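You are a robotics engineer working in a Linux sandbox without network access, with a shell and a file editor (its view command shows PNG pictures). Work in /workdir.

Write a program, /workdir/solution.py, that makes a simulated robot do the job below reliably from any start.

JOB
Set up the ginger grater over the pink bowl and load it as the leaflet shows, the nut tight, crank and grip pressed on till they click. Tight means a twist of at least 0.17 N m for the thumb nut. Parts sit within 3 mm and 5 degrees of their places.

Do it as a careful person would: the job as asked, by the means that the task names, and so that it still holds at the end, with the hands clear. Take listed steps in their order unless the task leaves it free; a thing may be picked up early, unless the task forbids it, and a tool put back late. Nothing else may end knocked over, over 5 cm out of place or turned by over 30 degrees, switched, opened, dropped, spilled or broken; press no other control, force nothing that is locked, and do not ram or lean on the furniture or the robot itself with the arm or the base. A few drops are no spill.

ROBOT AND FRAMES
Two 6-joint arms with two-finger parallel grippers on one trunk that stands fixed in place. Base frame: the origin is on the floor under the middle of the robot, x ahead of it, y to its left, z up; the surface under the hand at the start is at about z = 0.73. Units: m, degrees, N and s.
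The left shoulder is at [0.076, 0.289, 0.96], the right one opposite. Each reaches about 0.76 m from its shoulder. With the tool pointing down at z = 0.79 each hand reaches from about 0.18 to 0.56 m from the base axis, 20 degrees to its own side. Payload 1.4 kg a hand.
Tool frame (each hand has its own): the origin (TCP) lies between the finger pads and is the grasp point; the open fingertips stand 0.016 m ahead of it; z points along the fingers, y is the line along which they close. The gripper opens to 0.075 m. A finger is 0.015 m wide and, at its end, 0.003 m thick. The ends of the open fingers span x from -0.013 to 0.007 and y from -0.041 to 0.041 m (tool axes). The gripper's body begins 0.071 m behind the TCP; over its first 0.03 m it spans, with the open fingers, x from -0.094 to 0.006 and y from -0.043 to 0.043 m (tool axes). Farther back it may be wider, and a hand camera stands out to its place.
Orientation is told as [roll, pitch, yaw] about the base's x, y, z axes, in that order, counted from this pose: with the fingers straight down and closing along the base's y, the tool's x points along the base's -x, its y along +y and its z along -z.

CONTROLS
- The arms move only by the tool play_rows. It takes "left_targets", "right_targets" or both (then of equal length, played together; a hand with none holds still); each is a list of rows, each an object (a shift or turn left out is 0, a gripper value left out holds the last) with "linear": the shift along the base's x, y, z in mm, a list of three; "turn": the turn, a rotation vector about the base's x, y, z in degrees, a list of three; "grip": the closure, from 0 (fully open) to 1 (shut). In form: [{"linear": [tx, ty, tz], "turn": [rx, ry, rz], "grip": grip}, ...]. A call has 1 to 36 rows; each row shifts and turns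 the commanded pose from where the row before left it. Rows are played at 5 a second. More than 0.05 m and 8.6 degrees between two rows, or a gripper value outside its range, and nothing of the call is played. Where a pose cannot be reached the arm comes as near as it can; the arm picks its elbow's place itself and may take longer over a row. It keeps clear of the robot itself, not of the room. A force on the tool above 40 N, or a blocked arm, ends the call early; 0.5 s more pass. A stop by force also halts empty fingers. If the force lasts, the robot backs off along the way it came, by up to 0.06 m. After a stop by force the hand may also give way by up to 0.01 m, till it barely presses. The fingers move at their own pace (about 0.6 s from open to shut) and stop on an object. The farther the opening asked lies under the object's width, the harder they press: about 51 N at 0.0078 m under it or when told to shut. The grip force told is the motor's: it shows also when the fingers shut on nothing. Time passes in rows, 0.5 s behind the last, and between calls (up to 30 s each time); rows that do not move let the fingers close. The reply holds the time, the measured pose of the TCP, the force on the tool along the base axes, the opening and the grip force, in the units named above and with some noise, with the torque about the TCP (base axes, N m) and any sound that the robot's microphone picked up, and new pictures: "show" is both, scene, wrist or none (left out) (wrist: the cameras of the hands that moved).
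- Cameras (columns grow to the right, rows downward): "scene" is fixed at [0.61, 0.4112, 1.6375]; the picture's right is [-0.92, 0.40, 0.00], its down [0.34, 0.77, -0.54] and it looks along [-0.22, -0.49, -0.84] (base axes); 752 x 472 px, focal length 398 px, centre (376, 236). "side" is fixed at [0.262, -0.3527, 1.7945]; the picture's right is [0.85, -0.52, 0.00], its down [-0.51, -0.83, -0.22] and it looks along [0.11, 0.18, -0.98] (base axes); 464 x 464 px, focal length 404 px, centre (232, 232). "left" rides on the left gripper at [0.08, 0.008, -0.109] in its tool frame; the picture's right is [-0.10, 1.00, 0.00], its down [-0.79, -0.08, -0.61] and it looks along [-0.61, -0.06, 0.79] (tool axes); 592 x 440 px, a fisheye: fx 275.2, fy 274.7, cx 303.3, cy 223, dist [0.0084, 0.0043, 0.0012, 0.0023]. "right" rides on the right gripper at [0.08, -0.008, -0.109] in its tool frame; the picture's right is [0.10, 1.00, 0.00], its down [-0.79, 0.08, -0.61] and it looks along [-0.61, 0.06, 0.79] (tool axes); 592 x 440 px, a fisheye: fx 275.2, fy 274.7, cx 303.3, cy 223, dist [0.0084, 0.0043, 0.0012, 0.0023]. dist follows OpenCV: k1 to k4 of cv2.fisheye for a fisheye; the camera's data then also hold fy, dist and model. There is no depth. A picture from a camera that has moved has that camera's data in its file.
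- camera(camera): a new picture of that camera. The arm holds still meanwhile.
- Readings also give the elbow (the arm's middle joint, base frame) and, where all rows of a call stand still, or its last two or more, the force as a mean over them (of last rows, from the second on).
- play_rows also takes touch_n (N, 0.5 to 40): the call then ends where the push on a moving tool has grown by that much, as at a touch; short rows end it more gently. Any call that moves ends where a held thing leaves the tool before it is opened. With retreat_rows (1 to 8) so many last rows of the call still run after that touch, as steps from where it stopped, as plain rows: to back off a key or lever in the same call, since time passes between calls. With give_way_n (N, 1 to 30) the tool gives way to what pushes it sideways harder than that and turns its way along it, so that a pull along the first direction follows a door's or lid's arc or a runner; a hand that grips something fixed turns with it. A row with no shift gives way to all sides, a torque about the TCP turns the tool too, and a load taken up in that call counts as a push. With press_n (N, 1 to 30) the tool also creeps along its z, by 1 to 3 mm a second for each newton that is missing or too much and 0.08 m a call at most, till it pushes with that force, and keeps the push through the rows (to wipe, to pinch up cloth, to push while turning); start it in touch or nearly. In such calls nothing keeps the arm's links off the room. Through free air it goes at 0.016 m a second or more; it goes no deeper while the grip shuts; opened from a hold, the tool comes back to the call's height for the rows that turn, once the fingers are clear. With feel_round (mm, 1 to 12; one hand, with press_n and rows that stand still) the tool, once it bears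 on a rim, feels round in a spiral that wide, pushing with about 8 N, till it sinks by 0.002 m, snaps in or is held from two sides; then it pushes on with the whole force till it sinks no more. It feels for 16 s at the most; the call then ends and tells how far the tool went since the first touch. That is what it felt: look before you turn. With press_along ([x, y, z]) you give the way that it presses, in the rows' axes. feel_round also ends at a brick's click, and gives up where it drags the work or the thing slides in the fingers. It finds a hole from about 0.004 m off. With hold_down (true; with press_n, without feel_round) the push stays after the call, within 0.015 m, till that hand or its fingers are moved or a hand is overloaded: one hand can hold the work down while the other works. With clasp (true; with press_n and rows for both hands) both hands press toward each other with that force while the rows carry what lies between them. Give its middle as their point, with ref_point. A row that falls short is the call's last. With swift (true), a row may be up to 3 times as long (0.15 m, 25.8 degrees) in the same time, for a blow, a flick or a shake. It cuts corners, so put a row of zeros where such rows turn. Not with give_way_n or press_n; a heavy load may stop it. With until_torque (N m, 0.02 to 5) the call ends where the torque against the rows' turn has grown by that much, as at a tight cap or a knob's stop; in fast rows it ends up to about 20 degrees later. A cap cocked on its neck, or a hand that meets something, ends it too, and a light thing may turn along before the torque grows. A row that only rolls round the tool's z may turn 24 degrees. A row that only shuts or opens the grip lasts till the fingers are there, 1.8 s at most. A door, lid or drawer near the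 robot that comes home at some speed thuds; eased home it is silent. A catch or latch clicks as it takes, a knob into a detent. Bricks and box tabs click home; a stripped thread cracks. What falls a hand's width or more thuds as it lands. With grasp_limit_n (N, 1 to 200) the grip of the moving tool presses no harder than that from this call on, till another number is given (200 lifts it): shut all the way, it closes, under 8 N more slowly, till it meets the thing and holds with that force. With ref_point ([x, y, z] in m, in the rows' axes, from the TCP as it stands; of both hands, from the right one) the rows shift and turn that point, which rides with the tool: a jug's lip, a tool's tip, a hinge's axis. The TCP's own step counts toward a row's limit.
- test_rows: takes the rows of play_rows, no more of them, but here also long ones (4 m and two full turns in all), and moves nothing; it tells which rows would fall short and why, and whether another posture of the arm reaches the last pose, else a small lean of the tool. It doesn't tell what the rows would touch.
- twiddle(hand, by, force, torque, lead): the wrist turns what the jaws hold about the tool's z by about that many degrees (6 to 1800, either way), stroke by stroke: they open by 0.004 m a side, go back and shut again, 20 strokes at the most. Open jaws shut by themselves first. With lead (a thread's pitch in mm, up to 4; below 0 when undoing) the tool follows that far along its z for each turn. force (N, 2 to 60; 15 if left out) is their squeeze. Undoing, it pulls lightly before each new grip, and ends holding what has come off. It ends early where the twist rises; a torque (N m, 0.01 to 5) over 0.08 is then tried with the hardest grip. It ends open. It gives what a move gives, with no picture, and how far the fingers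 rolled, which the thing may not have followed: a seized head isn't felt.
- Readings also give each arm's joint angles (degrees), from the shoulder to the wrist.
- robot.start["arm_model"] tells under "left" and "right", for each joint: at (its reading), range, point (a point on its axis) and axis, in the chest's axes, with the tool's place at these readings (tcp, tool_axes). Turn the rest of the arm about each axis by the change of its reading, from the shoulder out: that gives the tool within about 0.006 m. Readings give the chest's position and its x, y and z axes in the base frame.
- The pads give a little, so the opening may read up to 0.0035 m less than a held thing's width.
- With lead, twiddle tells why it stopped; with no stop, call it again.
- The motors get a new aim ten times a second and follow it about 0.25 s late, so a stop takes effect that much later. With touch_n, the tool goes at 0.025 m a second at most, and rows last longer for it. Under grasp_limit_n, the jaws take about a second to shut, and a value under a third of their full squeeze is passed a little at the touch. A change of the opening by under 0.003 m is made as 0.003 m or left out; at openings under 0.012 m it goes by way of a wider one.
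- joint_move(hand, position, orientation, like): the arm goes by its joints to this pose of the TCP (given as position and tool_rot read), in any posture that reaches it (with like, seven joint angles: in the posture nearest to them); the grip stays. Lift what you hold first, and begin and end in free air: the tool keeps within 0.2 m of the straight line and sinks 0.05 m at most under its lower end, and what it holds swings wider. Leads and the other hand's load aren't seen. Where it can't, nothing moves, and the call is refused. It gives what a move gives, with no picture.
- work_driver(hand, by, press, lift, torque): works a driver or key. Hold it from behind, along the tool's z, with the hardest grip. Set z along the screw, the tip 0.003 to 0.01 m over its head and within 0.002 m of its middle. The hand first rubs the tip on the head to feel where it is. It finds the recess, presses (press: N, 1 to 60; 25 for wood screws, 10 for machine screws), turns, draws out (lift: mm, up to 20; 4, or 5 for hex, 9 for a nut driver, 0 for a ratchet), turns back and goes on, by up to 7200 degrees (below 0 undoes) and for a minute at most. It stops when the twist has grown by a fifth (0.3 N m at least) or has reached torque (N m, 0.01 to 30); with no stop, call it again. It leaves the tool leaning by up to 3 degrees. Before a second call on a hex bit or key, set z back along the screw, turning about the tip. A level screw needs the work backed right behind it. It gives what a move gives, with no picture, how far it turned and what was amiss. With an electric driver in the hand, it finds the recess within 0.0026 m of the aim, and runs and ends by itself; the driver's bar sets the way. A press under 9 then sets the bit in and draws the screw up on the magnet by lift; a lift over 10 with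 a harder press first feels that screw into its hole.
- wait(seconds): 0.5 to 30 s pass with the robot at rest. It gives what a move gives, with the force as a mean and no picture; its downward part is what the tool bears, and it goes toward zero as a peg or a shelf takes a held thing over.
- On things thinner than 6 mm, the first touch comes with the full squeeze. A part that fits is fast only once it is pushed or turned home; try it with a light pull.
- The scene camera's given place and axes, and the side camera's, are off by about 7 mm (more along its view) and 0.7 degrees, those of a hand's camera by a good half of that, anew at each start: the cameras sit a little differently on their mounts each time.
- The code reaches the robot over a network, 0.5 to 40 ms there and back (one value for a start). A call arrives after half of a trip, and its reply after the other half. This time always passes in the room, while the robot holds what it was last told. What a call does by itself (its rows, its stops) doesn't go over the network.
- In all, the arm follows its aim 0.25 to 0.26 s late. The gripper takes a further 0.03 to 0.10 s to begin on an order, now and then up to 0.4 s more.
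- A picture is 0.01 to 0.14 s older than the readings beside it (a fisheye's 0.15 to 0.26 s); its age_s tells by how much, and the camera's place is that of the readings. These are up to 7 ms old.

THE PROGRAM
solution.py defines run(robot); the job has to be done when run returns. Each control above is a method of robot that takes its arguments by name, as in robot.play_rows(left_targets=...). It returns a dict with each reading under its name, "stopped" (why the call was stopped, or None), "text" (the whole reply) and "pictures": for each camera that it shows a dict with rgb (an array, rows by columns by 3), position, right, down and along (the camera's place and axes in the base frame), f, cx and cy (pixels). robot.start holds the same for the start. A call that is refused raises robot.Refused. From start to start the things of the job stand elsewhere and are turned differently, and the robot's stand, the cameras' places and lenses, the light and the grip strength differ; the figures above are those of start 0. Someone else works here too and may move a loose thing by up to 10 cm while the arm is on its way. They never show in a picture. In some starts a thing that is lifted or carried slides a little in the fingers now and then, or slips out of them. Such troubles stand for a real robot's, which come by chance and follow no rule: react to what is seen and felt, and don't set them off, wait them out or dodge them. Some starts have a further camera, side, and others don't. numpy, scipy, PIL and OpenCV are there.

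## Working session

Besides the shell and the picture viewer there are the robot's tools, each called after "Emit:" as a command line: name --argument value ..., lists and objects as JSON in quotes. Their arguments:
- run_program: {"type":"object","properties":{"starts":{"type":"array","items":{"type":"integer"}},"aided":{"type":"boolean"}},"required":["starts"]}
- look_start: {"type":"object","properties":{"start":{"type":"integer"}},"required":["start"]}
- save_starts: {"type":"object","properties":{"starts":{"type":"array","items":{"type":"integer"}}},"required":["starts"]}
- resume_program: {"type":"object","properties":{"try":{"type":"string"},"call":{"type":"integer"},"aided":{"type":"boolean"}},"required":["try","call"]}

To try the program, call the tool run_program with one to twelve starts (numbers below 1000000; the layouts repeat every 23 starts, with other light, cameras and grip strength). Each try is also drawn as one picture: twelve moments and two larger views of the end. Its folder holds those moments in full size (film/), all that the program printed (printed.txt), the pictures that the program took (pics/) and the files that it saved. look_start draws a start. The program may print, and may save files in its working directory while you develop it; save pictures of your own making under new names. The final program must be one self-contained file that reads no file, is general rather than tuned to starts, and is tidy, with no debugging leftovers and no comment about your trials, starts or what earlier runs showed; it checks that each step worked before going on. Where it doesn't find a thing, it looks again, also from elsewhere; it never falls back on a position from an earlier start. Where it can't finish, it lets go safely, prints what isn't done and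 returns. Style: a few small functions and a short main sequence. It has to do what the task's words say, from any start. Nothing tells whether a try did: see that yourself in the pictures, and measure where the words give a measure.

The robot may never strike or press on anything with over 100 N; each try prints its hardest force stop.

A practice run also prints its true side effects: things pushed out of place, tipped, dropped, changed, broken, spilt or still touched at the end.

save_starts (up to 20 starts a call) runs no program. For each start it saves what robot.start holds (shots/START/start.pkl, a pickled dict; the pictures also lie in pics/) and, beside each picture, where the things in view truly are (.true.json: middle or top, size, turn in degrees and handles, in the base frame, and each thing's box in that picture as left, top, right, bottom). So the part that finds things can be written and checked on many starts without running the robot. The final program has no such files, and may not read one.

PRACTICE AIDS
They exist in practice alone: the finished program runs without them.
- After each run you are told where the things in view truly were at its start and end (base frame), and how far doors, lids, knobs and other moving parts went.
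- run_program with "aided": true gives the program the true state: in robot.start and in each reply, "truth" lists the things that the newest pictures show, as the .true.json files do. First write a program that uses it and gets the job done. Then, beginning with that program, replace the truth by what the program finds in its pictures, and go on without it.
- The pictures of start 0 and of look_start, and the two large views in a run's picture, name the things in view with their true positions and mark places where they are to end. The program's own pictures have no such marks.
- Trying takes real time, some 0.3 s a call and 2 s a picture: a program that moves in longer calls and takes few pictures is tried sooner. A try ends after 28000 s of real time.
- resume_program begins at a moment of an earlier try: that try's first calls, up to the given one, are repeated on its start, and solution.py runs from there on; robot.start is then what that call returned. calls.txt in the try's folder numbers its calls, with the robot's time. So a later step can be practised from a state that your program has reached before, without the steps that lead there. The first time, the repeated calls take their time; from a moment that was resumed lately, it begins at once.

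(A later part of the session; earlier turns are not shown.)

```bash
cd /workdir; cat dev/sub.py; cat dev/fake.py | head -120; grep -c . /tmp/fake8.txt
```

```text
import glob
def sub(f,a,b):
    f=glob.glob(f'/workdir/src/{f}*')[0] if f[0].isdigit() else '/workdir/dev/'+f
    s=open(f).read(); assert s.count(a)==1,(f,s.count(a),a); open(f,'w').write(s.replace(a,b))
def redef(f,name,code):
    import re
    f=glob.glob(f'/workdir/src/{f}*')[0]; s=open(f).read()
    m=re.search(r'^(def|class) '+name+r'\b.*?\n\n\n',s,re.S|re.M); assert m,name
    open(f,'w').write(s[:m.start()]+(code.strip('\n')+'\n\n\n' if code.strip() else '')+s[m.end():])
"""Offline: an ideal robot and ideal sight, to test the planning on all layouts."""
exec(open('t_lay.py').read().split("if __name__")[0])
exec(open('m.py').read().split('_attempt,_steps')[0])
G=globals()
def _play(paths,**o):
    for a,p in paths.items():
        assert np.isfinite(p).all()
        a.aim=p[-1]; a.read=np.clip(p[-1],LOWEST-1,HIGHEST+1); a.correct(0); _D.n+=1
        if slack(p[-1])<-1: log('LIMIT',a,p[-1])
def _jaws(a,width,squeeze=200): a.width=float(min(width,75)) if width else getattr(a,'want',0); _D.n+=1
def _take(a,th,g,width): a.want=width; _th(a,th,g,width)
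_th=take_hold
def _inspect(th):
    w,spot=th.world,th.middle
    arm=min(w.arms,key=lambda arm:(arm.busy,norm(spot-SHOULDER[arm.side]))); rest(arm.other)
    point_camera(arm,spot,[th],unit(w.chance.normal(EYE[:2,:3],0.5)),150+norm(th.shape.half)); th.known=3.; th.lead=1.
def _slide2(a,way,length,push,stride=4):
    if (length,push)==(16,2): length=5
    if (length,push)==(35,2): length=26
    if (length,push) in((7,2),(15,2)): return 0.
    if (length,push)==(20,6): length=1
    if push and a.held and length>4 and push!=1: length-=4*(push!=2)
    drive({a:a.joints_for(shift(*way*length)@a.pose)}); return length
def _haul(a,moves,way):
    for m in moves[-1:]: drive({a:a.joints_for(shift(*m)@a.pose)})
def _twist(a,axis,angle,push,stride=8):
    _o['twist'](a,axis,angle,0,stride); _D.tw=getattr(_D,'tw',0)+max(angle,0); return 1. if _D.tw>300 else 0.
_pc=press_crank
def _press(a,c): a.want=0; a.world.clicked=True; _pc(a,c)
_bg=best_grasp
def _best(a,th,kind,*p):
    if kind is GRIP_CLAMP: a.world.clicked=True
    return _bg(a,th,kind,*p)
def _angle(w):
    point_camera(w.right,w.crank.pose[:3,3],[w.crank],w.crank.pose[:3,:2].T,170)
    a=yaw_of(inv(w.crank.pose)@turn('y',90)); w.drum.place=w.drum.place@turn('z',-a); _D.ca=getattr(_D,'ca',0)+1
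    return (28,-28,0)[(_D.ca-1)%3]
def _survey(w):
    for a in w.arms: rest(a)
G.update(play=_play,set_jaws=_jaws,take_hold=_take,inspect=_inspect,slide=_slide2,haul=_haul,twist=_twist,press_crank=_press,best_grasp=_best,crank_angle=_angle,survey=_survey,look=lambda *a:True,make_sure=lambda *a:None,spot_ginger=lambda g:g.put(g.parent,ginger_place(g.place[0,3]),spread(0)))
def one(i,seed=0):
    w=full(i); w.chance=np.random.default_rng(seed); _D.f=open(f'/tmp/fake{i}.txt','w'); _D.n=0; _D.tw=0; _D.ca=0; _D.depth=0; t0=time.time(); out=[]
    for name,step,arg in steps(w):
        log('STEP',name)
        for k in range(3):
            try: step(arg); break
            except Setback as e:
                out.append(f'{name}: {e}'); free_hands([w.right] if name in ("crank","grip") and w.crank.fitted else w.arms)
        else: out.append('FAILED'); break
    L=open(f'/tmp/fake{i}.txt').read()
    print(i,'calls',_D.n,'drags',L.count('> drag'),'downs',L.count('> set_down'),'lim',L.count('LIMIT'),'site',w.base.pose[:2,3].round(),yaw_of(w.base.pose).round(),f'{time.time()-t0:.0f}s',list(dict.fromkeys(out)),flush=True)
    return w
if __name__=='__main__':
    for i in map(int,sys.argv[1:]): one(i,int(os.environ.get('SEED',0)))
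420
```

Emit:
resume_program --try "049_start1" --call 775 --aided true

```text
start 1: the program ran to its end; ended at 1144 s after 160 calls; force stops 0; side effects: none; picture: runs/050_start1/film.png
truly, at the start (base frame, m): grater base middle [0.328, 0.068, 0.745], turned -91.0 degrees; catch bowl middle [0.542, 0.296, 0.76], turned -111.0 degrees; grater column middle [0.499, 0.0, 0.765], turned 173.0 degrees; drum housing middle [0.602, 0.147, 0.778], turned -72.0 degrees; grating drum middle [0.388, 0.37, 0.764], turned 106.0 degrees; feed hopper middle [0.587, 0.056, 0.758], turned 167.0 degrees; ginger chunk middle [0.372, 0.26, 0.748], turned 57.0 degrees; ginger chunk middle [0.338, 0.213, 0.748], turned -18.0 degrees; pusher middle [0.375, -0.201, 0.764], turned 138.0 degrees; thumb nut middle [0.479, -0.201, 0.739], turned 25.0 degrees; grater crank middle [0.426, -0.129, 0.74], turned 17.0 degrees; crank grip middle [0.427, -0.364, 0.742], turned 41.0 degrees; drum cradle middle [0.386, 0.379, 0.742], turned -74.0 degrees
truly, at the end (base frame, m): grater base middle [0.328, 0.068, 0.745], turned -91.0 degrees; catch bowl middle [0.329, 0.106, 0.774], turned 175.0 degrees; grater column middle [0.315, 0.008, 0.779], turned -91.0 degrees; drum housing middle [0.326, 0.013, 0.844], turned -89.0 degrees; grating drum middle [0.326, 0.016, 0.847], turned -179.0 degrees; feed hopper middle [0.326, 0.015, 0.907], turned 91.0 degrees; ginger chunk middle [0.325, 0.003, 0.89], turned -2.0 degrees; ginger chunk middle [0.324, 0.03, 0.89], turned -19.0 degrees; pusher middle [0.324, 0.016, 0.943], turned -89.0 degrees; thumb nut middle [0.275, 0.009, 0.76], turned 95.0 degrees; grater crank middle [0.327, -0.043, 0.821], turned -176.0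 degrees; crank grip middle [0.326, -0.059, 0.792], turned 1.0 degrees; drum cradle middle [0.385, 0.379, 0.742], turned -74.0 degrees
The grater is set up and loaded.
```

```bash
cd /workdir; ./T 050_start1 | tail -60; ls runs | tail -5
```

```text
 777 STEP first ginger
 781 > pick left ginger [-2.1 -3.6 44.3 -81. 140.4 14.3] 22.80
 798 > enter left _ 55
 814 slid 7.31 of 6.71 F 1.68
 832 STEP second ginger
 834 > pick left second_ginger [0. 4.1 44.3 116.4 116.4 -20.5] 22.80
 840 LAG [0.6 -0.9 -4.5]
 851 > enter left _ 55
 867 slid 8.20 of 8.12 F 6.83
 876 LAG [0.6 -1.8 -4.8]
 877 LAG [0.4 -1.4 -3.9]
 887 STEP pusher
 891 > pick right pusher [3.1 -0. 47.5 177.3 -0. -31.3] 27.20
 905 > enter right _ 20
 921 slid 9.61 of 8.12 F 3.07
 928 slid 17.35 of 22.20 F 4.40
 935 END cpu 26.50
049_start0
049_start1
049_start2
049_start8
050_start1
```

View /workdir/runs/050_start1/film.png

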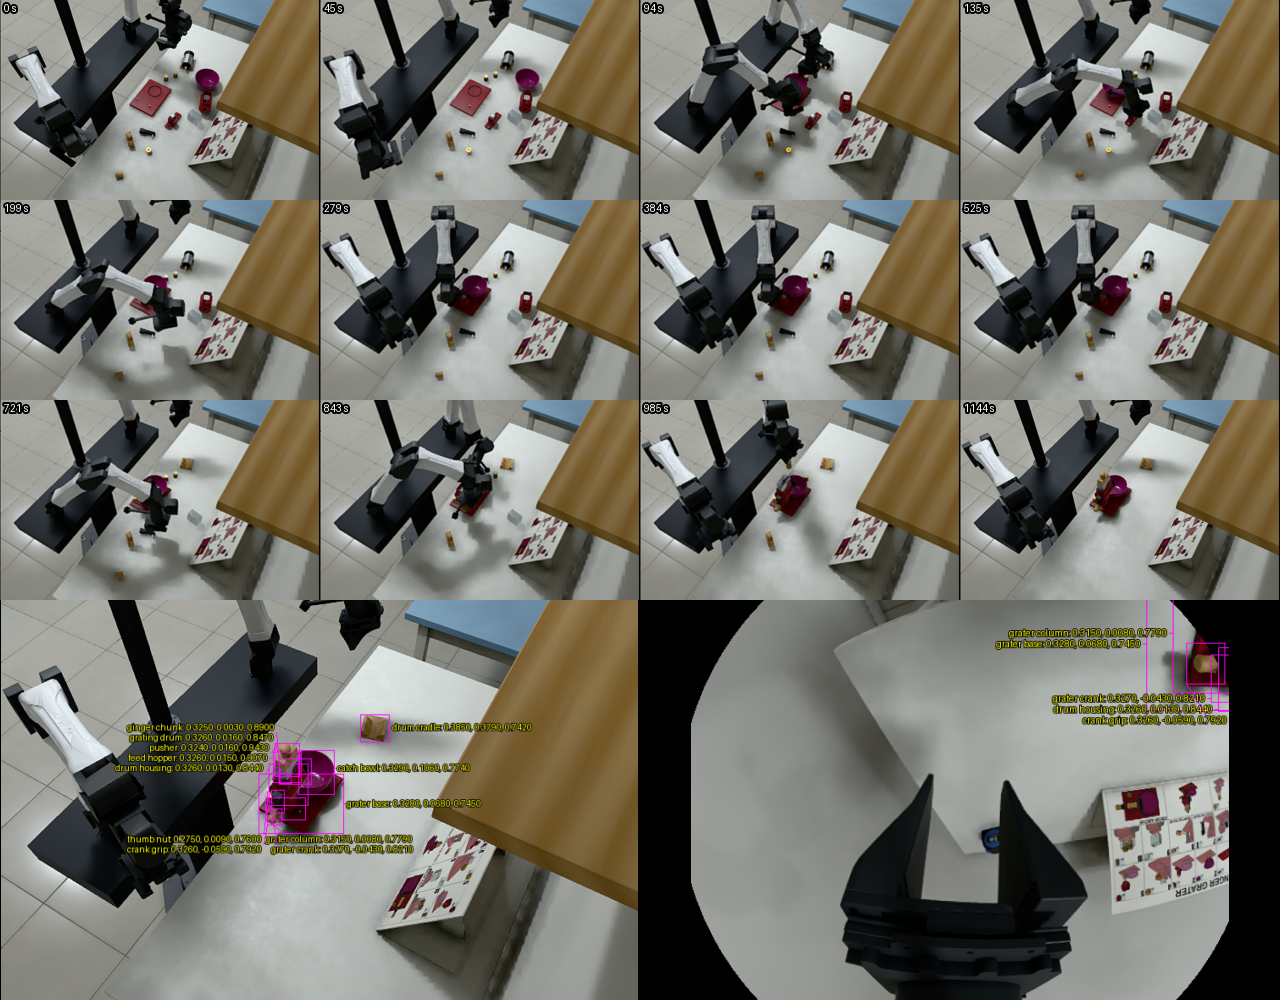

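```bash
cd /workdir/dev; python3 - <<'E'
from sub import *
sub('76','''    yaw = wrap(np.degrees(np.angle(heading)) + 108 - 0.08 * spot.imag)
    return (((spot.real - 405) / 75) ** 4 + ((spot.imag + 15) / 135) ** 4 + (yaw / 17) ** 4) ** 0.25''','''    yaw = wrap(np.degrees(np.angle(heading)) + 108 - 0.06 * spot.imag)
    return (((spot.real - 395) / 70) ** 4 + ((spot.imag - 15) / 130) ** 4 + (yaw / 18) ** 4) ** 0.25''')
sub('76','20 * np.maximum(off - (0.7 if depth else 1), 0)','20 * np.maximum(off - (0.7 if depth else 1), 0) + 30 * (off > 1)')
E
python3 build.py m; time ./F | cut -c1-200
```

```text
Still running in the background as job /tmp/bash_jobs.1000/cdeaff1abfb9 (pid 11217).
```

```bash
cd /workdir; cat src/67_grasps.py src/77_nut.py src/78_crank.py
```

```text
# ---------------------------------------------------------------- choosing grasps

LIFT = (0, 0, 35)


def opening(width, spare=24):
    return np.minimum(width + spare, 75)


@functools.cache
def sound_grasps(kind, aside=0):
    """Which of a kind's grasps keep the rest of the hand off the part, even if it is so far aside."""
    gaps = [gap_to([(kind.shape, EYE)], *hand_balls(kind.grasps @ shift(x, 0, -back), widths)) for x in both(aside)
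            for back, widths in ((0, kind.widths + 6), (0, opening(kind.widths)), (15, opening(kind.widths)))]
    return np.min(gaps, 0) > 1


def elbow_room(arm, thing, joints, widths):
    """How much room the arm has round it while it handles a thing, for each set of joint angles."""
    centres, radii = arm_balls(arm, joints, widths)
    gaps = [gap_to(obstacles(arm.world, thing), centres, radii), 4 * ((centres[..., 2] - 1.2 * radii).min(1) - TABLE),
            15 + fence_gap(arm.world, centres, radii) / 4]
    return np.min(gaps + [gap_to_arm(arm.other, [arm.other.read], centres, radii)] if arm.other.busy else gaps, 0)


def blind(arm, thing, tools):
    """Whether other things hide the thing from the hand's camera just before each grasp."""
    sight = at(tools, np.linspace(arm.camera.place[:3, 3] - (0, 0, 50), (8, 0, -12), 12))
    return gap_to(obstacles(arm.world, thing), sight, np.full(12, 4)) < 0


def grasp_costs(arm, thing, poses, away, spare=24, push=(0, 0, 0), kind=None):
    """How awkward it is to hold the thing, by pose, fold and grasp, and to move it away so far."""
    kind = kind or thing.kind
    if len(poses) > 4:
        return np.vstack([grasp_costs(arm, thing, poses[i:i + 4], away, spare, push, kind) for i in range(0, len(poses), 4)])
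    tools = (np.array(poses)[:, None] @ kind.folds)[:, :, None] @ kind.grasps
    costs = np.full(tools.shape[:3], np.inf)
    index = np.argwhere(sound_grasps(kind) & (tools[..., 2, 2] < 0.1))
    tools = tools[tuple(index.T)]
    joints = arm.joints_for(np.array([tools, tools @ shift(z=-45), shift(*away) @ tools]))
    strain = arm.strain(joints[0], push) if norm(push) else 0 * joints[0]
    room = np.minimum(slack(joints).min(0), slack(joints[0] + strain))
    keep = room > 2
    if keep.any():
        widths = np.tile(opening(kind.widths[index[keep, 2]], spare), 3)
        gap = elbow_room(arm, thing, joints[:, keep].reshape(-1, 6), widths).reshape(3, -1).min(0)
        tilt = np.degrees(np.arccos(np.clip(-tools[keep, 2, 2], -1, 1)))
        effort = norm(strain[keep]) / 15 if norm(push) else tilt / 45
        risk = 4 * arm.dread(joints[1, keep]) + (6 * blind(arm, thing, tools[keep]) if away is LIFT else 0)
        costs[tuple(index[keep].T)] = np.where(gap > 2.5, 10 / room[keep] + 12 / np.maximum(gap, 1) + effort ** 2 + risk, np.inf)
    return costs + (kind.widths < 10) + ~sound_grasps(kind, 3)


def best_grasp(arm, thing, kind, push=(0, 0, 0), angle=0):
    """The tool's place, and the width, to push a fitted thing with, or to turn it clockwise."""
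    before, after = grasp_costs(arm, thing, [thing.pose, thing.pose @ turn("z", -angle)], (0, 0, 0), 20, push, kind)
    costs = before + np.minimum(after, 10)
    if np.isinf(costs.min()):
        raise Setback(f"the {arm.side} hand cannot get at the {thing.name}")
    fold, grasp = np.unravel_index(costs.argmin(), costs.shape)
    return kind.folds[fold] @ kind.grasps[grasp], kind.widths[grasp]


def lifting_cost(thing, *without):
    """How awkward it is at best to pick a thing up, or would be without some others."""
    known = {other: other.known for other in without}
    for other in without:
        other.known = 0.0
    cost = min(grasp_costs(arm, thing, [thing.pose], LIFT).min() for arm in thing.world.arms if not arm.busy)
    for other in without:
        other.known = known[other]
    return cost


def hindrance(thing):
    """The neighbour, if any, that has to make way before a thing can be picked up."""
    world, cost = thing.world, lifting_cost(thing)
    neighbours = [t for t in world.loose if t not in (thing, world.base, world.drum) and norm(t.middle - thing.middle) < 200]
    if cost > 7:
        costs = {t: lifting_cost(thing, t) + 7 for t in neighbours if lifting_cost(t) < 7}
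        return min((t for t in costs if costs[t] < cost), key=costs.get, default=None)


def on_top(world, points):
    """How far each set of points lies within the part of the table that the things stood on at first."""
    planes = ConvexHull(world.table).equations
    return -(points[..., :2] @ planes[:, :2].T + planes[:, 2]).max((-2, -1))


def landings(thing, count):
    """Stances to put a thing down in. One that has fallen over may be let go aslant, so that it drops onto another side."""
    kind, chance = thing.kind, thing.world.chance
    if not thing.fallen:
        return kind.rests[0]
    ways = chance.integers(len(kind.falls), size=count) * chance.integers(2, size=count)
    slants = chance.integers(2, size=count) * np.where(ways, 22, 10)
    poses = turn("x", slants) @ turn("z", chance.uniform(0, 360, count)) @ kind.falls[ways]
    return shift(z=-at(poses, kind.shape.corners)[..., 2].min(1)) @ poses


def free_spots(thing, *kept):
    """Random poses on the table in which a thing is well clear of all others, and of the room that is kept free."""
    world, kind = thing.world, thing.kind
    spots = world.chance.uniform(world.table.min(0), world.table.max(0), (3000, 2))
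    spots = spots[np.hypot(spots[:, 0] - 60, abs(spots[:, 1]) - 300) < 580]
    poses = on_table(*spots.T, world.chance.uniform(0, 360, len(spots))) @ landings(thing, len(spots))
    skins = at(poses, kind.skin)
    gaps = gap_to(obstacles(world, thing) + [(BASE.shape, pose) for pose in (*world.kept, *kept)], skins, np.zeros(len(kind.skin)))
    gaps = np.minimum(gaps, on_top(world, skins) + 18)
    return poses[gaps > np.clip(np.sort(gaps)[-80], 10, 30)][:500]


def next_hop(thing, goal):
    """The arm, grasp and width to pick a thing up with, and where to put it down for another grasp if that pays.
    The goal tells what each grasp costs each arm in the end."""
    arms = [arm for arm in thing.world.arms if not arm.busy]
    here = np.array([grasp_costs(arm, thing, [thing.pose], LIFT)[0] for arm in arms])
    here *= thing.world.chance.uniform(1, 1.15, here.shape)
    ahead = final = np.array([goal(arm) for arm in arms])
    if (here + final[:, None]).min() > 8:
        spots = free_spots(thing)[:3000 // len(thing.kind.folds)]
        there = np.hstack([[grasp_costs(arm, thing, some, LIFT).min(1) for arm in arms] for some in np.array_split(spots, 1 + len(spots) // 5)])
        for _ in range(3):
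            via = there + (there + ahead[:, None]).min((0, 2))[:, None] + 2
            ahead = np.minimum(final, via.min(1, initial=np.inf))
    costs = here + ahead[:, None]
    if np.isinf(costs.min()):
        raise Setback(f"no grasp suits the {thing.name}")
    index, fold, grasp = np.unravel_index(costs.argmin(), costs.shape)
    stop = spots[via[index, :, grasp].argmin()] if ahead[index, grasp] < final[index, grasp] else None
    return arms[index], thing.kind.folds[fold] @ thing.kind.grasps[grasp], thing.kind.widths[grasp], stop


# ---------------------------------------------------------------- the thumb nut

UPRIGHT = NUT.grasps[:, 2, 2] < -0.999


def free_arc(arm, seat, grasp):
    """The longest clockwise run of turns, from the nut's seat, that the hand can make round it."""
    angles = np.arange(0, -720, -5)
    joints = arm.joints_for(seat.pose @ turn("z", angles) @ grasp)
    hand, bowl = hand_balls(arm.links(joints)[-1], 31), arm.world.bowl
    free = (slack(joints) > 5) & (gap_to(obstacles(arm.world, seat.thing), *hand) > 2) & (gap_to([(bowl.shape, bowl.pose)], *hand) > 8)
    runs = [[angle for angle, _ in run] for good, run in itertools.groupby(zip(angles, free), lambda pair: pair[1]) if good]
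    return max(runs, key=len, default=[0])


def twist(arm, axis, angle, push, stride=8):
    """Turns the tool clockwise round the z of a pose, and pushes down that z meanwhile. Tells the twist in N m that is left on it."""
    angles = np.linspace(0, -angle, 2 + int(abs(angle) / stride))
    goals = arm.joints_for(axis @ turn("z", angles) @ inv(axis) @ arm.pose)
    play({arm: goals + arm.strain(goals, -push * axis[:3, 2])})
    return (arm.aim - arm.read)[5] * STIFFNESS[5] / 1000


def start_nut(arm, seat):
    """Sets the held nut on the stud and turns it till a light pull no longer lifts it."""
    for _ in range(4):
        arc = free_arc(arm, seat, inv(seat.thing.place))
        seat.fold = seat.fold @ turn("z", arc[0])
        travel(arm, arm.joints_for(seat.over(seat.depth + 16)))
        enter(arm, seat, seat.depth - 4)
        rest(arm.other)
        twist(arm, seat.pose, arc[0] - arc[-1], 4)
        drive({arm: arm.read})
        if slide(arm, seat.up, 7, 2) < 4:
            return seat.thing.hang_on(seat.host)
        glide(arm, shift(z=10) @ arm.pose)
    raise Setback("the nut does not catch its thread")


def regrip_nut(arm, seat, angle, squeeze):
    drive({arm: arm.read})
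    set_jaws(arm, 32)
    tool = seat.pose @ shift(z=1.5) @ turn("z", angle) @ NUT.grasps[UPRIGHT][0]
    twist(arm, seat.pose, wrap(yaw_of(arm.pose) - yaw_of(tool) + 90) - 90, 0)
    settle(arm, tool, 1.2, 3)
    set_jaws(arm, 0, squeeze)
    if arm.width < 20:
        raise Setback("the fingers missed the nut")


def tighten(arm, seat):
    """Runs the nut down with a grip that slips before the thread suffers, and then measures the twist.
    The wrist's own friction adds up to 0.2 N m to what is measured."""
    arc, twists = free_arc(arm, seat, NUT.grasps[UPRIGHT][0]), [0, 0]
    if not arm.busy:
        take_hold(arm, seat.thing, inv(seat.thing.pose) @ seat.pose @ shift(z=1.5) @ turn("z", arc[0]) @ NUT.grasps[UPRIGHT][0], 24.2)
    for stroke in range(2800 // max(arc[0] - arc[-1] - 8, 25)):
        regrip_nut(arm, seat, arc[0], 35)
        if stroke % 8 == 7:
            look(arm, seat.host)
        if twist(arm, seat.pose, arc[0] - arc[-1] - 5 * (stroke % 3), 0) > 0.17:
            regrip_nut(arm, seat, arc[0], 200)
            twists.append(0)
            for _ in itertools.takewhile(lambda _: twists[-1] < 0.48, arc[1:]):
                twists[-1] = max(twists[-1], twist(arm, seat.pose, 5, 0))
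            if twists[-1] >= 0.48 or min(twists[-3:]) > 0.37:
                return
    raise Setback("the nut does not get tight")


def fit_nut(world):
    seat = Seat(world.nut, world.base, shift(60, -52.1, 22.4), 9.3, handicap=np.where(UPRIGHT, 0, np.inf))
    arm = seat.arm = max(world.arms, key=lambda arm: len(free_arc(arm, seat, NUT.grasps[UPRIGHT][0])))
    if not world.nut.fitted:
        start_nut(fetch(world.nut, seat.costs), seat)
    tighten(arm, seat)
    let_go(arm)
    confirm(seat)


# ---------------------------------------------------------------- the drum, the crank and its grip

DRUM_PLACE = shift(-2.8, 0, 52.3) @ turn("y", -90)
CRANK_PLACE = shift(z=-44.6) @ turn("x", 180) @ turn("z", -90)
GRIP_PLACE = shift(56, 0, 14)


def fit_drum(world):
    """Slides the drum in, rolled as far as the arm's reach calls for."""
    seats = [Seat(world.drum, world.housing, DRUM_PLACE @ turn("z", -roll), 70, push=6, clear=38, mouth=-25, short=10, arm=world.left)
             for roll in (0, 9, 18, 27)]
    lifting = np.minimum(grasp_costs(world.left, world.drum, [world.drum.pose], LIFT)[0], 20)
    fit_part(min(seats, key=lambda seat: (lifting + seat.costs(world.left)).min() + seats.index(seat) / 3))


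def back_drum(world, angle=0):
    """Takes hold of the drum with the left hand, and keeps it pushed into the housing."""
    arm, drum, way = world.left, world.drum, -world.drum.pose[:3, 2]
    take_hold(arm, drum, *best_grasp(arm, drum, DRUM, (8 if angle else 28) * way, angle))
    drive({arm: arm.read})
    slide(arm, way, 20, 6)
    drive({arm: arm.read + arm.strain(arm.read, 3 * way)})
    drum.put(world.housing, DRUM_PLACE @ turn("z", yaw_of(inv(DRUM_PLACE) @ drum.place)), spread(0.6, 0.6, 1.5, 1, 1, 3))
    world.housing.loosen(spread(0.7, 1))


def press_crank(arm, crank):
    """Presses the hub on with the fingertips, while the other hand pushes back, till it clicks."""
    world, way = arm.world, -crank.pose[:3, 2]
    touch, _ = best_grasp(arm, crank, HUB_PRESS, 25 * way)
    set_jaws(arm, 0)
    travel(arm, arm.joints_for(crank.pose @ shift(z=35) @ touch))
    for height in (15, 0, -3):
        look(arm, world.housing, crank)
        glide(arm, crank.pose @ shift(z=height) @ touch)
    settle(arm, crank.pose @ shift(z=-3) @ touch)
    slide(arm, way, 15, 2)
    starts = {each: each.read for each in world.arms}
    for force in itertools.takewhile(lambda _: not world.clicked, range(5, 36, 3)):
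        pushes = {arm: force * way, arm.other: -(force + 4) * way}
        drive({each: start + each.strain(start, pushes[each]) for each, start in starts.items()}, 0.1)
    drive({arm: starts[arm], arm.other: starts[arm.other] + arm.other.strain(starts[arm.other], -3 * way)}, 0.15)
    glide(arm, shift(*-40 * way) @ arm.pose)


def fit_crank(world):
    hub_hidden = np.where(CRANK.grasps[:, 0, 0] > 0, 20, 0)
    seat = Seat(world.crank, world.drum, CRANK_PLACE, 13.9, push=3, short=14, handicap=hub_hidden, arm=world.right)
    if not world.crank.fitted:
        later = Seat(world.grip, world.drum, CRANK_PLACE @ GRIP_PLACE, 16, short=8, arm=world.right)
        fetch(world.grip, later.costs, pick_up=False)
        carry_to(fetch(world.crank, seat.costs), seat)
        world.clicked = False
    if not world.left.busy:
        back_drum(world)
    if not world.crank.fitted:
        insert(world.right, seat)
    if not world.clicked:
        press_crank(world.right, world.crank)
        confirm(seat)
    if not world.clicked:
        raise Setback("the crank does not click")


def fit_grip(world):
    """Slides the grip on its pin, and squeezes it home with the jaws across it and the crank."""
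    arm, grip = world.right, world.grip
    seat = Seat(grip, world.crank, GRIP_PLACE, 16, push=3, short=8, arm=arm)
    if not grip.fitted:
        world.clicked = False
        fit_part(seat)
    if not world.clicked:
        take_hold(arm, grip, *best_grasp(arm, grip, GRIP_CLAMP))
        let_go(arm)
        confirm(seat)
    if not world.clicked:
        raise Setback("the grip does not click")


def crank_angle(world):
    """Finds how the drum is turned. Tells how far it has to go on clockwise till the crank hangs down."""
    arm, drum, crank = world.right, world.drum, world.crank
    point_camera(arm, crank.pose[:3, 3], [crank], crank.pose[:3, :2].T, 170)
    view = photograph(arm)
    observe(view, world.housing, world.column, world.base)
    group = [(t.shape, inv(crank.pose) @ t.pose) for t in (crank, world.grip) if t.fitted]
    guesses = {angle: inv(view.camera.pose) @ drum.pose @ turn("z", angle) @ crank.place for angle in range(-180, 180, 6)}
    merits = {angle: fit(view, group, guess, spread(2, 2, 2, 1, 1, 2), guess).merit for angle, guess in guesses.items()}
    drum.put(world.housing, drum.place @ turn("z", max(merits, key=merits.get)), spread(0.5, 0.5, 1.5, 0.5, 0.5, 5))
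    if observe(view, crank).score < SEEN:
        raise Setback("the crank is not seen on its shaft")
    return yaw_of(inv(crank.pose) @ turn("y", 90))


def hang_crank(world):
    """Turns the drum till the crank hangs straight down, and leaves it pushed home."""
    for stroke in range(9):
        if world.left.busy:
            let_go(world.left)
        angle = np.clip(crank_angle(world), -25, 25)
        if abs(angle) < 3 * min(stroke, 2):
            return
        back_drum(world, angle)
        twist(world.left, world.drum.pose, angle, 4, 4)
    raise Setback("the crank does not hang straight down")
```

```bash
cat /tmp/bash_jobs.1000/cdeaff1abfb9/stdout /tmp/bash_jobs.1000/cdeaff1abfb9/stderr
```

```text
1 calls 474 drags 2 downs 2 lim 0 site [373.  47.] -104.0 44s []
0 calls 541 drags 3 downs 5 lim 0 site [428. -39.] -101.0 63s []
2 calls 451 drags 4 downs 0 lim 0 site [352. -28.] -111.0 42s []
3 calls 567 drags 5 downs 5 lim 0 site [438. -54.] -120.0 71s []
4 calls 494 drags 2 downs 3 lim 0 site [378.  24.] -109.0 52s []
5 calls 460 drags 1 downs 2 lim 0 site [428.  60.] -93.0 34s []
6 calls 479 drags 3 downs 2 lim 0 site [376.  56.] -100.0 34s []
7 calls 494 drags 2 downs 3 lim 0 site [429.  23.] -101.0 50s []
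8 calls 673 drags 9 downs 7 lim 0 site [433. -48.] -101.0 104s []
9 calls 658 drags 4 downs 8 lim 0 site [442.  30.] -99.0 60s []
11 calls 516 drags 2 downs 4 lim 0 site [424.  18.] -105.0 47s []
10 calls 498 drags 2 downs 3 lim 0 site [398.  -6.] -106.0 53s []
12 calls 439 drags 1 downs 1 lim 0 site [359. -65.] -118.0 29s []
13 calls 546 drags 3 downs 5 lim 0 site [371. -30.] -109.0 53s []
14 calls 435 drags 1 downs 1 lim 0 site [386. 123.] -104.0 33s []
15 calls 574 drags 1 downs 7 lim 0 site [425.  12.] -113.0 56s []
16 calls 563 drags 4 downs 5 lim 0 site [411. -12.] -105.0 59s []
17 calls 512 drags 4 downs 3 lim 0 site [389. 100.] -95.0 46s []
18 calls 531 drags 5 downs 3 lim 0 site [391. -11.] -122.0 53s []
19 calls 534 drags 2 downs 5 lim 0 site [373. -59.] -115.0 49s []
20 calls 531 drags 1 downs 5 lim 0 site [433. -23.] -113.0 54s []
21 calls 495 drags 1 downs 4 lim 0 site [439.  56.] -113.0 42s []
22 calls 511 drags 3 downs 3 lim 0 site [430. -48.] -115.0 39s []

real	10m7.965s
user	17m17.877s
sys	0m51.240s
```

Emit:
run_program --starts '[51,53,56,57,59,62]' --aided true

```text
start 51: the program ran to its end; ended at 1438 s after 1133 calls; force stops 0; side effects: none; picture: runs/051_start51/film.png
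truly, at the start (base frame, m): grater base middle [0.484, 0.081, 0.745], turned -74.0 degrees; catch bowl middle [0.608, 0.302, 0.76], turned -179.0 degrees; grater column middle [0.44, -0.235, 0.765], turned 93.0 degrees; drum housing middle [0.57, -0.096, 0.778], turned 96.0 degrees; grating drum middle [0.299, 0.235, 0.764], turned 72.0 degrees; feed hopper middle [0.544, -0.316, 0.758], turned 24.0 degrees; ginger chunk middle [0.501, 0.393, 0.748], turned -23.0 degrees; ginger chunk middle [0.502, 0.467, 0.748], turned -40.0 degrees; pusher middle [0.399, -0.318, 0.764], turned 129.0 degrees; thumb nut middle [0.396, -0.148, 0.739], turned 133.0 degrees; grater crank middle [0.463, -0.488, 0.74], turned 180.0 degrees; crank grip middle [0.311, 0.006, 0.742], turned -39.0 degrees; drum cradle middle [0.302, 0.244, 0.742], turned -108.0 degrees
truly, at the end (base frame, m): grater base middle [0.438, 0.055, 0.745], turned -102.0 degrees; catch bowl middle [0.446, 0.092, 0.774], turned 153.0 degrees; grater column middle [0.414, -0.002, 0.779], turned -102.0 degrees; drum housing middle [0.426, 0.001, 0.844], turned -100.0 degrees; grating drum middle [0.427, 0.005, 0.847], turned 170.0 degrees; feed hopper middle [0.427, 0.003, 0.907], turned 80.0 degrees; ginger chunk middle [0.422, -0.009, 0.891], turned -33.0 degrees; ginger chunk middle [0.428, 0.016, 0.891], turned -81.0 degrees; pusher middle [0.427, 0.003, 0.943], turned -100.0 degrees; thumb nut middle [0.375, 0.006, 0.76], turned -96.0 degrees; grater crank middle [0.416, -0.054, 0.821], turned -171.0 degrees; crank grip middle [0.414, -0.07, 0.792], turned -10.0 degrees; drum cradle middle [0.302, 0.244, 0.742], turned -108.0 degrees
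The grater is set up and loaded.

start 53: the program ran to its end; ended at 2005 s after 1331 calls; force stops 0; side effects: none; picture: runs/051_start53/film.png
truly, at the start (base frame, m): grater base middle [0.459, -0.043, 0.745], turned -14.0 degrees; catch bowl middle [0.614, 0.207, 0.76], turned 103.0 degrees; grater column middle [0.574, -0.334, 0.765], turned 63.0 degrees; drum housing middle [0.453, -0.223, 0.778], turned -177.0 degrees; grating drum middle [0.462, 0.228, 0.764], turned 114.0 degrees; feed hopper middle [0.448, -0.32, 0.758], turned -63.0 degrees; ginger chunk middle [0.571, 0.427, 0.748], turned -55.0 degrees; ginger chunk middle [0.553, 0.324, 0.748], turned -95.0 degrees; pusher middle [0.492, -0.523, 0.764], turned -57.0 degrees; thumb nut middle [0.516, -0.416, 0.739], turned -106.0 degrees; grater crank middle [0.425, -0.419, 0.74], turned 21.0 degrees; crank grip middle [0.366, -0.302, 0.742], turned -84.0 degrees; drum cradle middle [0.458, 0.237, 0.742], turned -66.0 degrees
truly, at the end (base frame, m): grater base middle [0.417, 0.032, 0.745], turned -101.0 degrees; catch bowl middle [0.425, 0.07, 0.774], turned 34.0 degrees; grater column middle [0.394, -0.025, 0.779], turned -101.0 degrees; drum housing middle [0.406, -0.022, 0.844], turned -101.0 degrees; grating drum middle [0.407, -0.019, 0.847], turned 169.0 degrees; feed hopper middle [0.406, -0.02, 0.907], turned 79.0 degrees; ginger chunk middle [0.402, -0.036, 0.914], turned -102.0 degrees; ginger chunk middle [0.405, -0.018, 0.884], turned 169.0 degrees; pusher middle [0.492, -0.523, 0.764], turned -57.0 degrees; thumb nut middle [0.355, -0.017, 0.76], turned 100.0 degrees; grater crank middle [0.396, -0.077, 0.821], turned 174.0 degrees; crank grip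 middle [0.393, -0.093, 0.792], turned -11.0 degrees; drum cradle middle [0.457, 0.236, 0.742], turned -66.0 degrees
setting the base in reach: the base is not where it was
first ginger: the ginger is not seen standing in the hopper
second ginger: the second_ginger is not seen standing in the hopper
second ginger: the second_ginger is not seen standing in the hopper
second ginger: the second_ginger is not seen standing in the hopper
second ginger: the second_ginger is not seen standing in the hopper
second ginger: the second_ginger is not seen standing in the hopper
second ginger: the second_ginger is not seen standing in the hopper
second ginger: the second_ginger is not seen standing in the hopper
second ginger: the second_ginger is not seen standing in the hopper
Not done: second ginger, pusher

start 56: the program ran to its end; ended at 1509 s after 1184 calls; force stops 0; side effects: none; picture: runs/051_start56/film.png
truly, at the start (base frame, m): grater base middle [0.395, -0.021, 0.745], turned -157.0 degrees; catch bowl middle [0.499, 0.242, 0.76], turned -25.0 degrees; grater column middle [0.303, -0.242, 0.765], turned -80.0 degrees; drum housing middle [0.618, -0.141, 0.778], turned 103.0 degrees; grating drum middle [0.287, 0.225, 0.764], turned 85.0 degrees; feed hopper middle [0.483, -0.268, 0.758], turned -103.0 degrees; ginger chunk middle [0.441, 0.409, 0.748], turned 66.0 degrees; ginger chunk middle [0.487, 0.125, 0.748], turned -175.0 degrees; pusher middle [0.632, -0.25, 0.764], turned -51.0 degrees; thumb nut middle [0.287, -0.461, 0.739], turned -97.0 degrees; grater crank middle [0.608, -0.412, 0.74], turned -92.0 degrees; crank grip middle [0.584, -0.04, 0.742], turned 80.0 degrees; drum cradle middle [0.288, 0.235, 0.742],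 turned -95.0 degrees
truly, at the end (base frame, m): grater base middle [0.425, -0.028, 0.745], turned -111.0 degrees; catch bowl middle [0.439, 0.008, 0.774], turned -66.0 degrees; grater column middle [0.393, -0.081, 0.779], turned -111.0 degrees; drum housing middle [0.405, -0.079, 0.844], turned -109.0 degrees; grating drum middle [0.406, -0.076, 0.847], turned 161.0 degrees; feed hopper middle [0.406, -0.078, 0.907], turned -109.0 degrees; ginger chunk middle [0.403, -0.091, 0.89], turned -87.0 degrees; ginger chunk middle [0.41, -0.067, 0.89], turned -89.0 degrees; pusher middle [0.405, -0.079, 0.943], turned -109.0 degrees; thumb nut middle [0.355, -0.066, 0.76], turned -42.0 degrees; grater crank middle [0.385, -0.132, 0.821], turned 163.0 degrees; crank grip middle [0.377, -0.146, 0.792], turned -19.0 degrees; drum cradle middle [0.288, 0.234, 0.742], turned -96.0 degrees
The grater is set up and loaded.

start 57: the program ran to its end; ended at 1360 s after 1047 calls; force stops 0; side effects: none; picture: runs/051_start57/film.png
truly, at the start (base frame, m): grater base middle [0.423, -0.041, 0.745], turned -26.0 degrees; catch bowl middle [0.536, 0.238, 0.76], turned -69.0 degrees; grater column middle [0.484, -0.211, 0.765], turned -105.0 degrees; drum housing middle [0.601, -0.407, 0.778], turned 24.0 degrees; grating drum middle [0.31, 0.15, 0.764], turned 78.0 degrees; feed hopper middle [0.445, -0.294, 0.758], turned -32.0 degrees; ginger chunk middle [0.46, 0.465, 0.748], turned -116.0 degrees; ginger chunk middle [0.307, 0.287, 0.748], turned 88.0 degrees; pusher middle [0.419, -0.533, 0.764], turned 24.0 degrees; thumb nut middle [0.366, -0.181, 0.739], turned -17.0 degrees; grater crank middle [0.419, -0.39, 0.74], turned -155.0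 degrees; crank grip middle [0.37, -0.254, 0.742], turned -84.0 degrees; drum cradle middle [0.312, 0.159, 0.742], turned -102.0 degrees; leaflet middle [0.689, -0.129, 0.863], turned -86.0 degrees
truly, at the end (base frame, m): grater base middle [0.406, 0.03, 0.745], turned -110.0 degrees; catch bowl middle [0.42, 0.066, 0.774], turned -102.0 degrees; grater column middle [0.375, -0.023, 0.779], turned -109.0 degrees; drum housing middle [0.387, -0.022, 0.844], turned -109.0 degrees; grating drum middle [0.388, -0.019, 0.847], turned 161.0 degrees; feed hopper middle [0.388, -0.02, 0.907], turned 71.0 degrees; ginger chunk middle [0.382, -0.034, 0.89], turned -137.0 degrees; ginger chunk middle [0.391, -0.009, 0.89], turned 158.0 degrees; pusher middle [0.386, -0.019, 0.943], turned 71.0 degrees; thumb nut middle [0.337, -0.009, 0.76], turned 89.0 degrees; grater crank middle [0.368, -0.075, 0.821], turned 165.0 degrees; crank grip middle [0.362, -0.09, 0.792], turned -19.0 degrees; drum cradle middle [0.312, 0.159, 0.742], turned -102.0 degrees
The grater is set up and loaded.

start 59: the program ran to its end; ended at 1654 s after 1255 calls; force stops 0; side effects: none; picture: runs/051_start59/film.png
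truly, at the start (base frame, m): grater base middle [0.372, -0.073, 0.745], turned -8.0 degrees; catch bowl middle [0.537, 0.326, 0.76], turned -97.0 degrees; grater column middle [0.62, -0.236, 0.765], turned 117.0 degrees; drum housing middle [0.605, -0.354, 0.778], turned 29.0 degrees; grating drum middle [0.402, 0.154, 0.764], turned 84.0 degrees; feed hopper middle [0.56, -0.039, 0.758], turned 68.0 degrees; ginger chunk middle [0.228, 0.286, 0.748], turned 10.0 degrees; ginger chunk middle [0.318, 0.269, 0.748], turned 168.0 degrees; pusher middle [0.389, -0.486, 0.764], turned -87.0 degrees; thumb nut middle [0.457, -0.429, 0.739], turned 77.0 degrees; grater crank middle [0.377, -0.292, 0.74], turned -133.0 degrees; crank grip middle [0.231, -0.269, 0.742], turned -157.0 degrees; drum cradle middle [0.403, 0.163, 0.742], turned -96.0 degrees
truly, at the end (base frame, m): grater base middle [0.351, -0.043, 0.745], turned -107.0 degrees; catch bowl middle [0.363, -0.007, 0.774], turned -146.0 degrees; grater column middle [0.323, -0.097, 0.779], turned -107.0 degrees; drum housing middle [0.334, -0.095, 0.844], turned -106.0 degrees; grating drum middle [0.335, -0.092, 0.847], turned 164.0 degrees; feed hopper middle [0.334, -0.093, 0.907], turned 74.0 degrees; ginger chunk middle [0.337, -0.08, 0.89], turned -5.0 degrees; ginger chunk middle [0.33, -0.107, 0.89], turned 117.0 degrees; pusher middle [0.333, -0.092, 0.943], turned 74.0 degrees; thumb nut middle [0.284, -0.085, 0.76], turned 69.0 degrees; grater crank middle [0.317, -0.149, 0.821], turned 167.0 degrees; crank grip middle [0.311, -0.163, 0.792], turned -16.0 degrees; drum cradle middle [0.403, 0.163, 0.742], turned -97.0 degrees
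The grater is set up and loaded.

start 62: the program ran to its end; ended at 1882 s after 1374 calls; force stops 0; side effects: none; picture: runs/051_start62/film.png
truly, at the start (base frame, m): grater base middle [0.484, -0.047, 0.745], turned 44.0 degrees; catch bowl middle [0.529, 0.176, 0.76], turned -6.0 degrees; grater column middle [0.365, -0.483, 0.765], turned -26.0 degrees; drum housing middle [0.634, -0.313, 0.778], turned 67.0 degrees; grating drum middle [0.4, 0.175, 0.764], turned 89.0 degrees; feed hopper middle [0.371, -0.24, 0.758], turned 3.0 degrees; ginger chunk middle [0.463, 0.394, 0.748], turned 107.0 degrees; ginger chunk middle [0.319, 0.124, 0.748], turned -106.0 degrees; pusher middle [0.463, -0.373, 0.764], turned -152.0 degrees; thumb nut middle [0.528, -0.38, 0.739], turned -138.0 degrees; grater crank middle [0.586, -0.595, 0.74], turned -78.0 degrees; crank grip middle [0.558, -0.27, 0.742], turned -89.0 degrees; drum cradle middle [0.4, 0.185, 0.742], turned -92.0 degrees
truly, at the end (base frame, m): grater base middle [0.396, -0.017, 0.745], turned -101.0 degrees; catch bowl middle [0.404, 0.021, 0.774], turned -29.0 degrees; grater column middle [0.374, -0.074, 0.779], turned -101.0 degrees; drum housing middle [0.386, -0.071, 0.844], turned -102.0 degrees; grating drum middle [0.387, -0.067, 0.847], turned 168.0 degrees; feed hopper middle [0.386, -0.069, 0.907], turned 78.0 degrees; ginger chunk middle [0.39, -0.058, 0.89], turned -68.0 degrees; ginger chunk middle [0.384, -0.082, 0.89], turned 151.0 degrees; pusher middle [0.386, -0.068, 0.943], turned -102.0 degrees; thumb nut middle [0.334, -0.066, 0.76], turned 125.0 degrees; grater crank middle [0.373, -0.125, 0.821], turned 171.0 degrees; crank grip middle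 [0.368, -0.141, 0.792], turned -12.0 degrees; drum cradle middle [0.4, 0.184, 0.742], turned -91.0 degrees
thumb nut: the nut slipped out of the fingers
drum: the drum slipped out of the fingers
The grater is set up and loaded.
```

```bash
cd /workdir; cat T; ./L 051_start53 | awk '/STEP first ginger/{p=1} p' | head -90 | cut -c1-170
```

```text
#!/bin/bash
Y='miss\|> twist\| = \|> let_go\|> inspect\|> fetch\|> put_aside\|SNAP\|STEP finding'"${Y:+\\|$Y}" C=${C:-110} /workdir/S "$@"
1022 STEP first ginger
1022 > fetch ginger _
1022 > inspect ginger
1025 > scan _
1025 see l ginger 0.80 48 d [0.8 0.9 1.9 0.4 -0.1 0.] sd 3.29 err [18.3 -8.5 0.2]
1025 see l second_ginger 0.86 40 d [-0.7 -0.9 0.3 0.3 -0. 0.] sd 1.53 err [21.3 -8.8 0.]
1025 see l second_ginger 0.87 40 d [-0.6 -0.8 0.6 0.3 -0. -0.] sd 0.73 err [21.3 -9. 0.1]
1025 see l second_ginger 0.87 40 d [-0.5 -0.7 0.6 0.3 -0.1 -0.] sd 0.65 err [21.2 -9.1 0.1]
1025 > find ginger
1025 > pick left ginger [-5.3 -1.4 36.5 -19.6 148.9 5.3] 22.80
1028 see l ginger 0.91 48 d [-1.2 -0.9 0.1 0.1 0. -0.1] sd 2.84 err [18.3 -8.6 0.2]
1030 see l ginger 0.91 55 d [-0.6 1.6 -0.2 0.4 -0. 0.] sd 1.37 err [18.3 -8.6 0.2]
1032 see l ginger 0.92 62 d [-0.3 0.1 -0.5 0.3 0. -0.1] sd 1.15 err [18.3 -8.7 0.2]
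1040 see l ginger 0.88 58 d [0.6 0.1 -0.1 0.7 -0.4 -0.] sd 1.96 err [19.7 -11. 1.2]
1040 > set_down left [393.4 -205. 730. 0. 0. 66.]
1043 see l ginger 0.83 53 d [-0.1 0. 0. -0. -0.1 -0.] sd 0.69 err [5.8 -7.4 2.5]
1050 slid 5.29 of 16 F 2.81
1050 > let_go left _
1053 > inspect ginger
1057 > scan _
1057 see r ginger 0.92 48 d [1.3 1.4 0.5 -0.2 0.3 -0.] sd 9.99 err [3.8 -6.1 0.]
1057 > find ginger
1057 > pick right ginger [-4. -1.1 44.3 -20.9 158.8 3.7] 22.80
1060 see r ginger 0.87 42 d [-0.6 -0.7 1. 0. -0.1 -0.1] sd 4.30 err [3.5 -6.5 0.]
1062 see r ginger 0.86 49 d [-0.8 0. 0.2 0.2 0.2 -0.1] sd 1.39 err [3.7 -6.8 0.]
1064 see r ginger 0.90 57 d [-0.4 -0.2 -0.3 -0. 0.3 0.1] sd 1.13 err [4. -6.7 0.]
1072 see r ginger 0.93 55 d [0.1 1.3 0.5 1.2 -0.5 -0.] sd 1.98 err [5.8 -8.3 0.6]
1074 > enter right _ 55
1075 grp r hopper 0.66 303 d [-0.8 -1.8 -2.4 -0.5 -0.5 -0.] sd 6.83 err [10.5 -7.7 0.5]
1075 see r hopper 0.78 111 d [-0.6 -0.4 -0.5 -0.1 0. 0.2] sd 2.39 err [10.5 -7.7 0.5]
1075 see r ginger 0.92 56 d [-0.2 -0. 0.1 -0.2 0.3 -0.] sd 0.62 err [9.6 -7.1 2.3]
1075 > frame_mouth right _
1077 grp l hopper 0.67 338 d [1.4 -0.1 1.4 -0. -0.9 -0.3] sd 7.23 err [10.5 -7.7 0.5]
1077 see l hopper 0.67 122 d [0.1 0.3 0.1 -0. 0.1 -0.1] sd 2.33 err [10.5 -7.7 0.5]
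1077 see l ginger 0.70 36 d [0.8 0.2 -0.3 -0. 0.2 0.2] sd 1.35 err [10.5 -7.4 0.7]
1078 grp l hopper 0.66 334 d [0. -0.3 -0.1 0.1 -0.4 -0.3] sd 0.82 err [10.5 -7.7 0.5]
1078 see l hopper 0.66 119 d [0. -0.1 0. 0.1 0.1 -0.1] sd 0.78 err [10.6 -7.7 0.5]
1081 grp l hopper 0.69 338 d [-0.1 -0.2 -0.1 0.1 -0.4 -0.2] sd 0.62 err [10.6 -7.7 0.5]
1081 see l hopper 0.68 116 d [0. -0.1 -0. 0. 0.1 -0.1] sd 0.60 err [10.6 -7.8 0.5]
1081 see l ginger 0.74 42 d [-0.8 0.3 -0.3 -0.3 -0.1 -0.] sd 1.09 err [10.7 -7.3 1.4]
1082 grp r hopper 0.60 302 d [-0.2 2.8 -1.6 -1. -0.5 -0.3] sd 0.93 err [10.6 -7.8 0.5]
1082 see r hopper 0.73 107 d [-0.2 0.2 -0. 0.1 0. 0.1] sd 0.89 err [10.6 -7.8 0.5]
1082 see r ginger 0.92 56 d [-0.2 -0. 0.2 -0. 0.1 -0.] sd 0.41 err [9.6 -7.3 1.4]
1085 grp l hopper 0.68 336 d [0. -0.2 -0.1 0.1 -0.3 -0.2] sd 0.49 err [10.6 -7.8 0.5]
1085 see l hopper 0.69 117 d [0.1 -0. 0. 0. 0.2 -0.] sd 0.48 err [10.6 -7.8 0.5]
1085 see l ginger 0.72 40 d [0.5 0.1 0.4 -0. 0.2 0.] sd 0.67 err [9.6 -6.7 0.2]
1086 grp r hopper 0.67 349 d [-0.7 -0.4 -1.1 -0. -0.5 -0.1] sd 0.64 err [10.6 -7.8 0.5]
1086 see r hopper 0.63 93 d [-0.8 0.2 -0. -0.3 -0.1 0.2] sd 0.62 err [10.6 -7.8 0.5]
1086 see r ginger 0.92 57 d [-0.2 -0.1 0.2 -0. 0.1 -0.] sd 0.34 err [9.6 -6.9 0.3]
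1088 miss [-0.3 -0.2 63.1 0.3 -0.1 0.1]
1091 slid 12.90 of 8.07 F -12.12
1091 miss [-2.2 -1.8 50.1 -0.5 0.4 0.]
1093 miss [-1.2 0.6 51.3 -0.1 0.1 -0.1]
1094 miss [-0.1 -0.1 45.9 -0.3 0.2 -0.2]
1095 miss [0.2 -1.8 38.8 -0.3 0.2 0.1]
1096 miss [-0.1 1.1 39.5 0.3 -0.3 0.2]
1097 miss [-0.6 0.4 37.6 0.2 -0.2 -0.1]
1098 miss [0.6 -0.2 30.1 0. -0.1 -0.1]
1099 miss [-0.5 0.3 26.8 0. -0.1 0.1]
1100 miss [1. 0.2 23.9 0.2 0.2 -0.]
1101 > let_go right hopper 4.50
1107 grp l hopper 0.82 304 d [0.9 -0.9 0.8 -0.2 0.1 -0.2] sd 3.01 err [11.6 -7.8 0.5]
1107 see l ginger 0.49 15 d [0.3 -1. 0.2 1. 0.1 -0.] sd 2.30 err [13.4 -5.9 7.5]
1110 grp r hopper 0.79 325 d [-0.6 -1.1 -0.5 -0.1 0.2 -0.] sd 5.84 err [11.6 -7.8 0.5]
1110 see r ginger 0.45 18 d [0.5 -1.2 0.1 1.1 0.5 0.1] sd 2.47 err [14.2 -2. 7.5]
1113 grp l hopper 0.83 339 d [0.6 -0.1 -0.2 -0.1 0.2 -0.2] sd 5.64 err [11.6 -7.8 0.5]
1113 see l ginger 0.54 17 d [-1.7 -1. -0.2 1. -0.9 -0.] sd 2.31 err [12.6 -9.8 7.5]
1116 grp r hopper 0.70 257 d [-0.8 0.2 -0.7 -0. 0.3 -0.] sd 5.33 err [11.6 -7.8 0.5]
1116 see r ginger 0.53 19 d [0.8 -0.5 -0.2 0.2 -0.4 0.] sd 2.85 err [14.2 -2. 7.5]
1119 grp l hopper 0.82 270 d [-0.5 0.5 0. -0. 0.1 -0.1] sd 5.52 err [11.6 -7.8 0.5]
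1119 see l ginger 0.51 17 d [-0.1 -1.3 -0.2 1.4 -0. -0.] sd 2.34 err [14.2 -2. 7.5]
1122 grp r hopper 0.80 310 d [0.5 -0.4 -0.2 -0.1 0.1 -0.1] sd 5.68 err [11.6 -7.8 0.5]
1122 see r ginger 0.56 21 d [0.5 -0.6 -0.1 1. 0.5 0.] sd 2.41 err [13.5 -2.3 7.5]
1122 SNAP 11 cpu 237.04 t 1532.70
1122 STEP second ginger
1122 > fetch second_ginger _
1122 > inspect second_ginger
1125 > scan _
1125 see l second_ginger 0.89 47 d [1.4 1.3 2. 0. 0.2 -0.1] sd 6.65 err [21.2 -9.2 0.]
1125 > find second_ginger
1125 > pick left second_ginger [-5.2 -3. 43.4 -39. 145.5 10.4] 22.80
1128 see l second_ginger 0.92 47 d [-2.5 2.4 0.2 0.7 0.2 0.3] sd 4.38 err [21.2 -9.3 0.1]
1130 see l second_ginger 0.91 54 d [-0.5 0.2 -0.1 0.3 -0.1 -0.1] sd 1.39 err [21.1 -9.3 0.1]
1132 see l second_ginger 0.92 60 d [-0.2 -0.2 -0.6 0.1 0.2 -0.] sd 1.18 err [21.1 -9.3 0.1]
1138 see l second_ginger 0.91 57 d [0.6 0.1 0.1 0.2 -0.8 0.] sd 1.95 err [22. -11. 0.4]
1138 > set_down left [544.6 -18.3 730. 0. 0. -148.1]
1140 see l second_ginger 0.90 57 d [-0. -0. 0. -0.1 0.1 -0.] sd 0.66 err [9.6 -11.9 1.3]
1148 slid 4.51 of 16 F 2.67
1148 > let_go left _
1151 > inspect second_ginger
```

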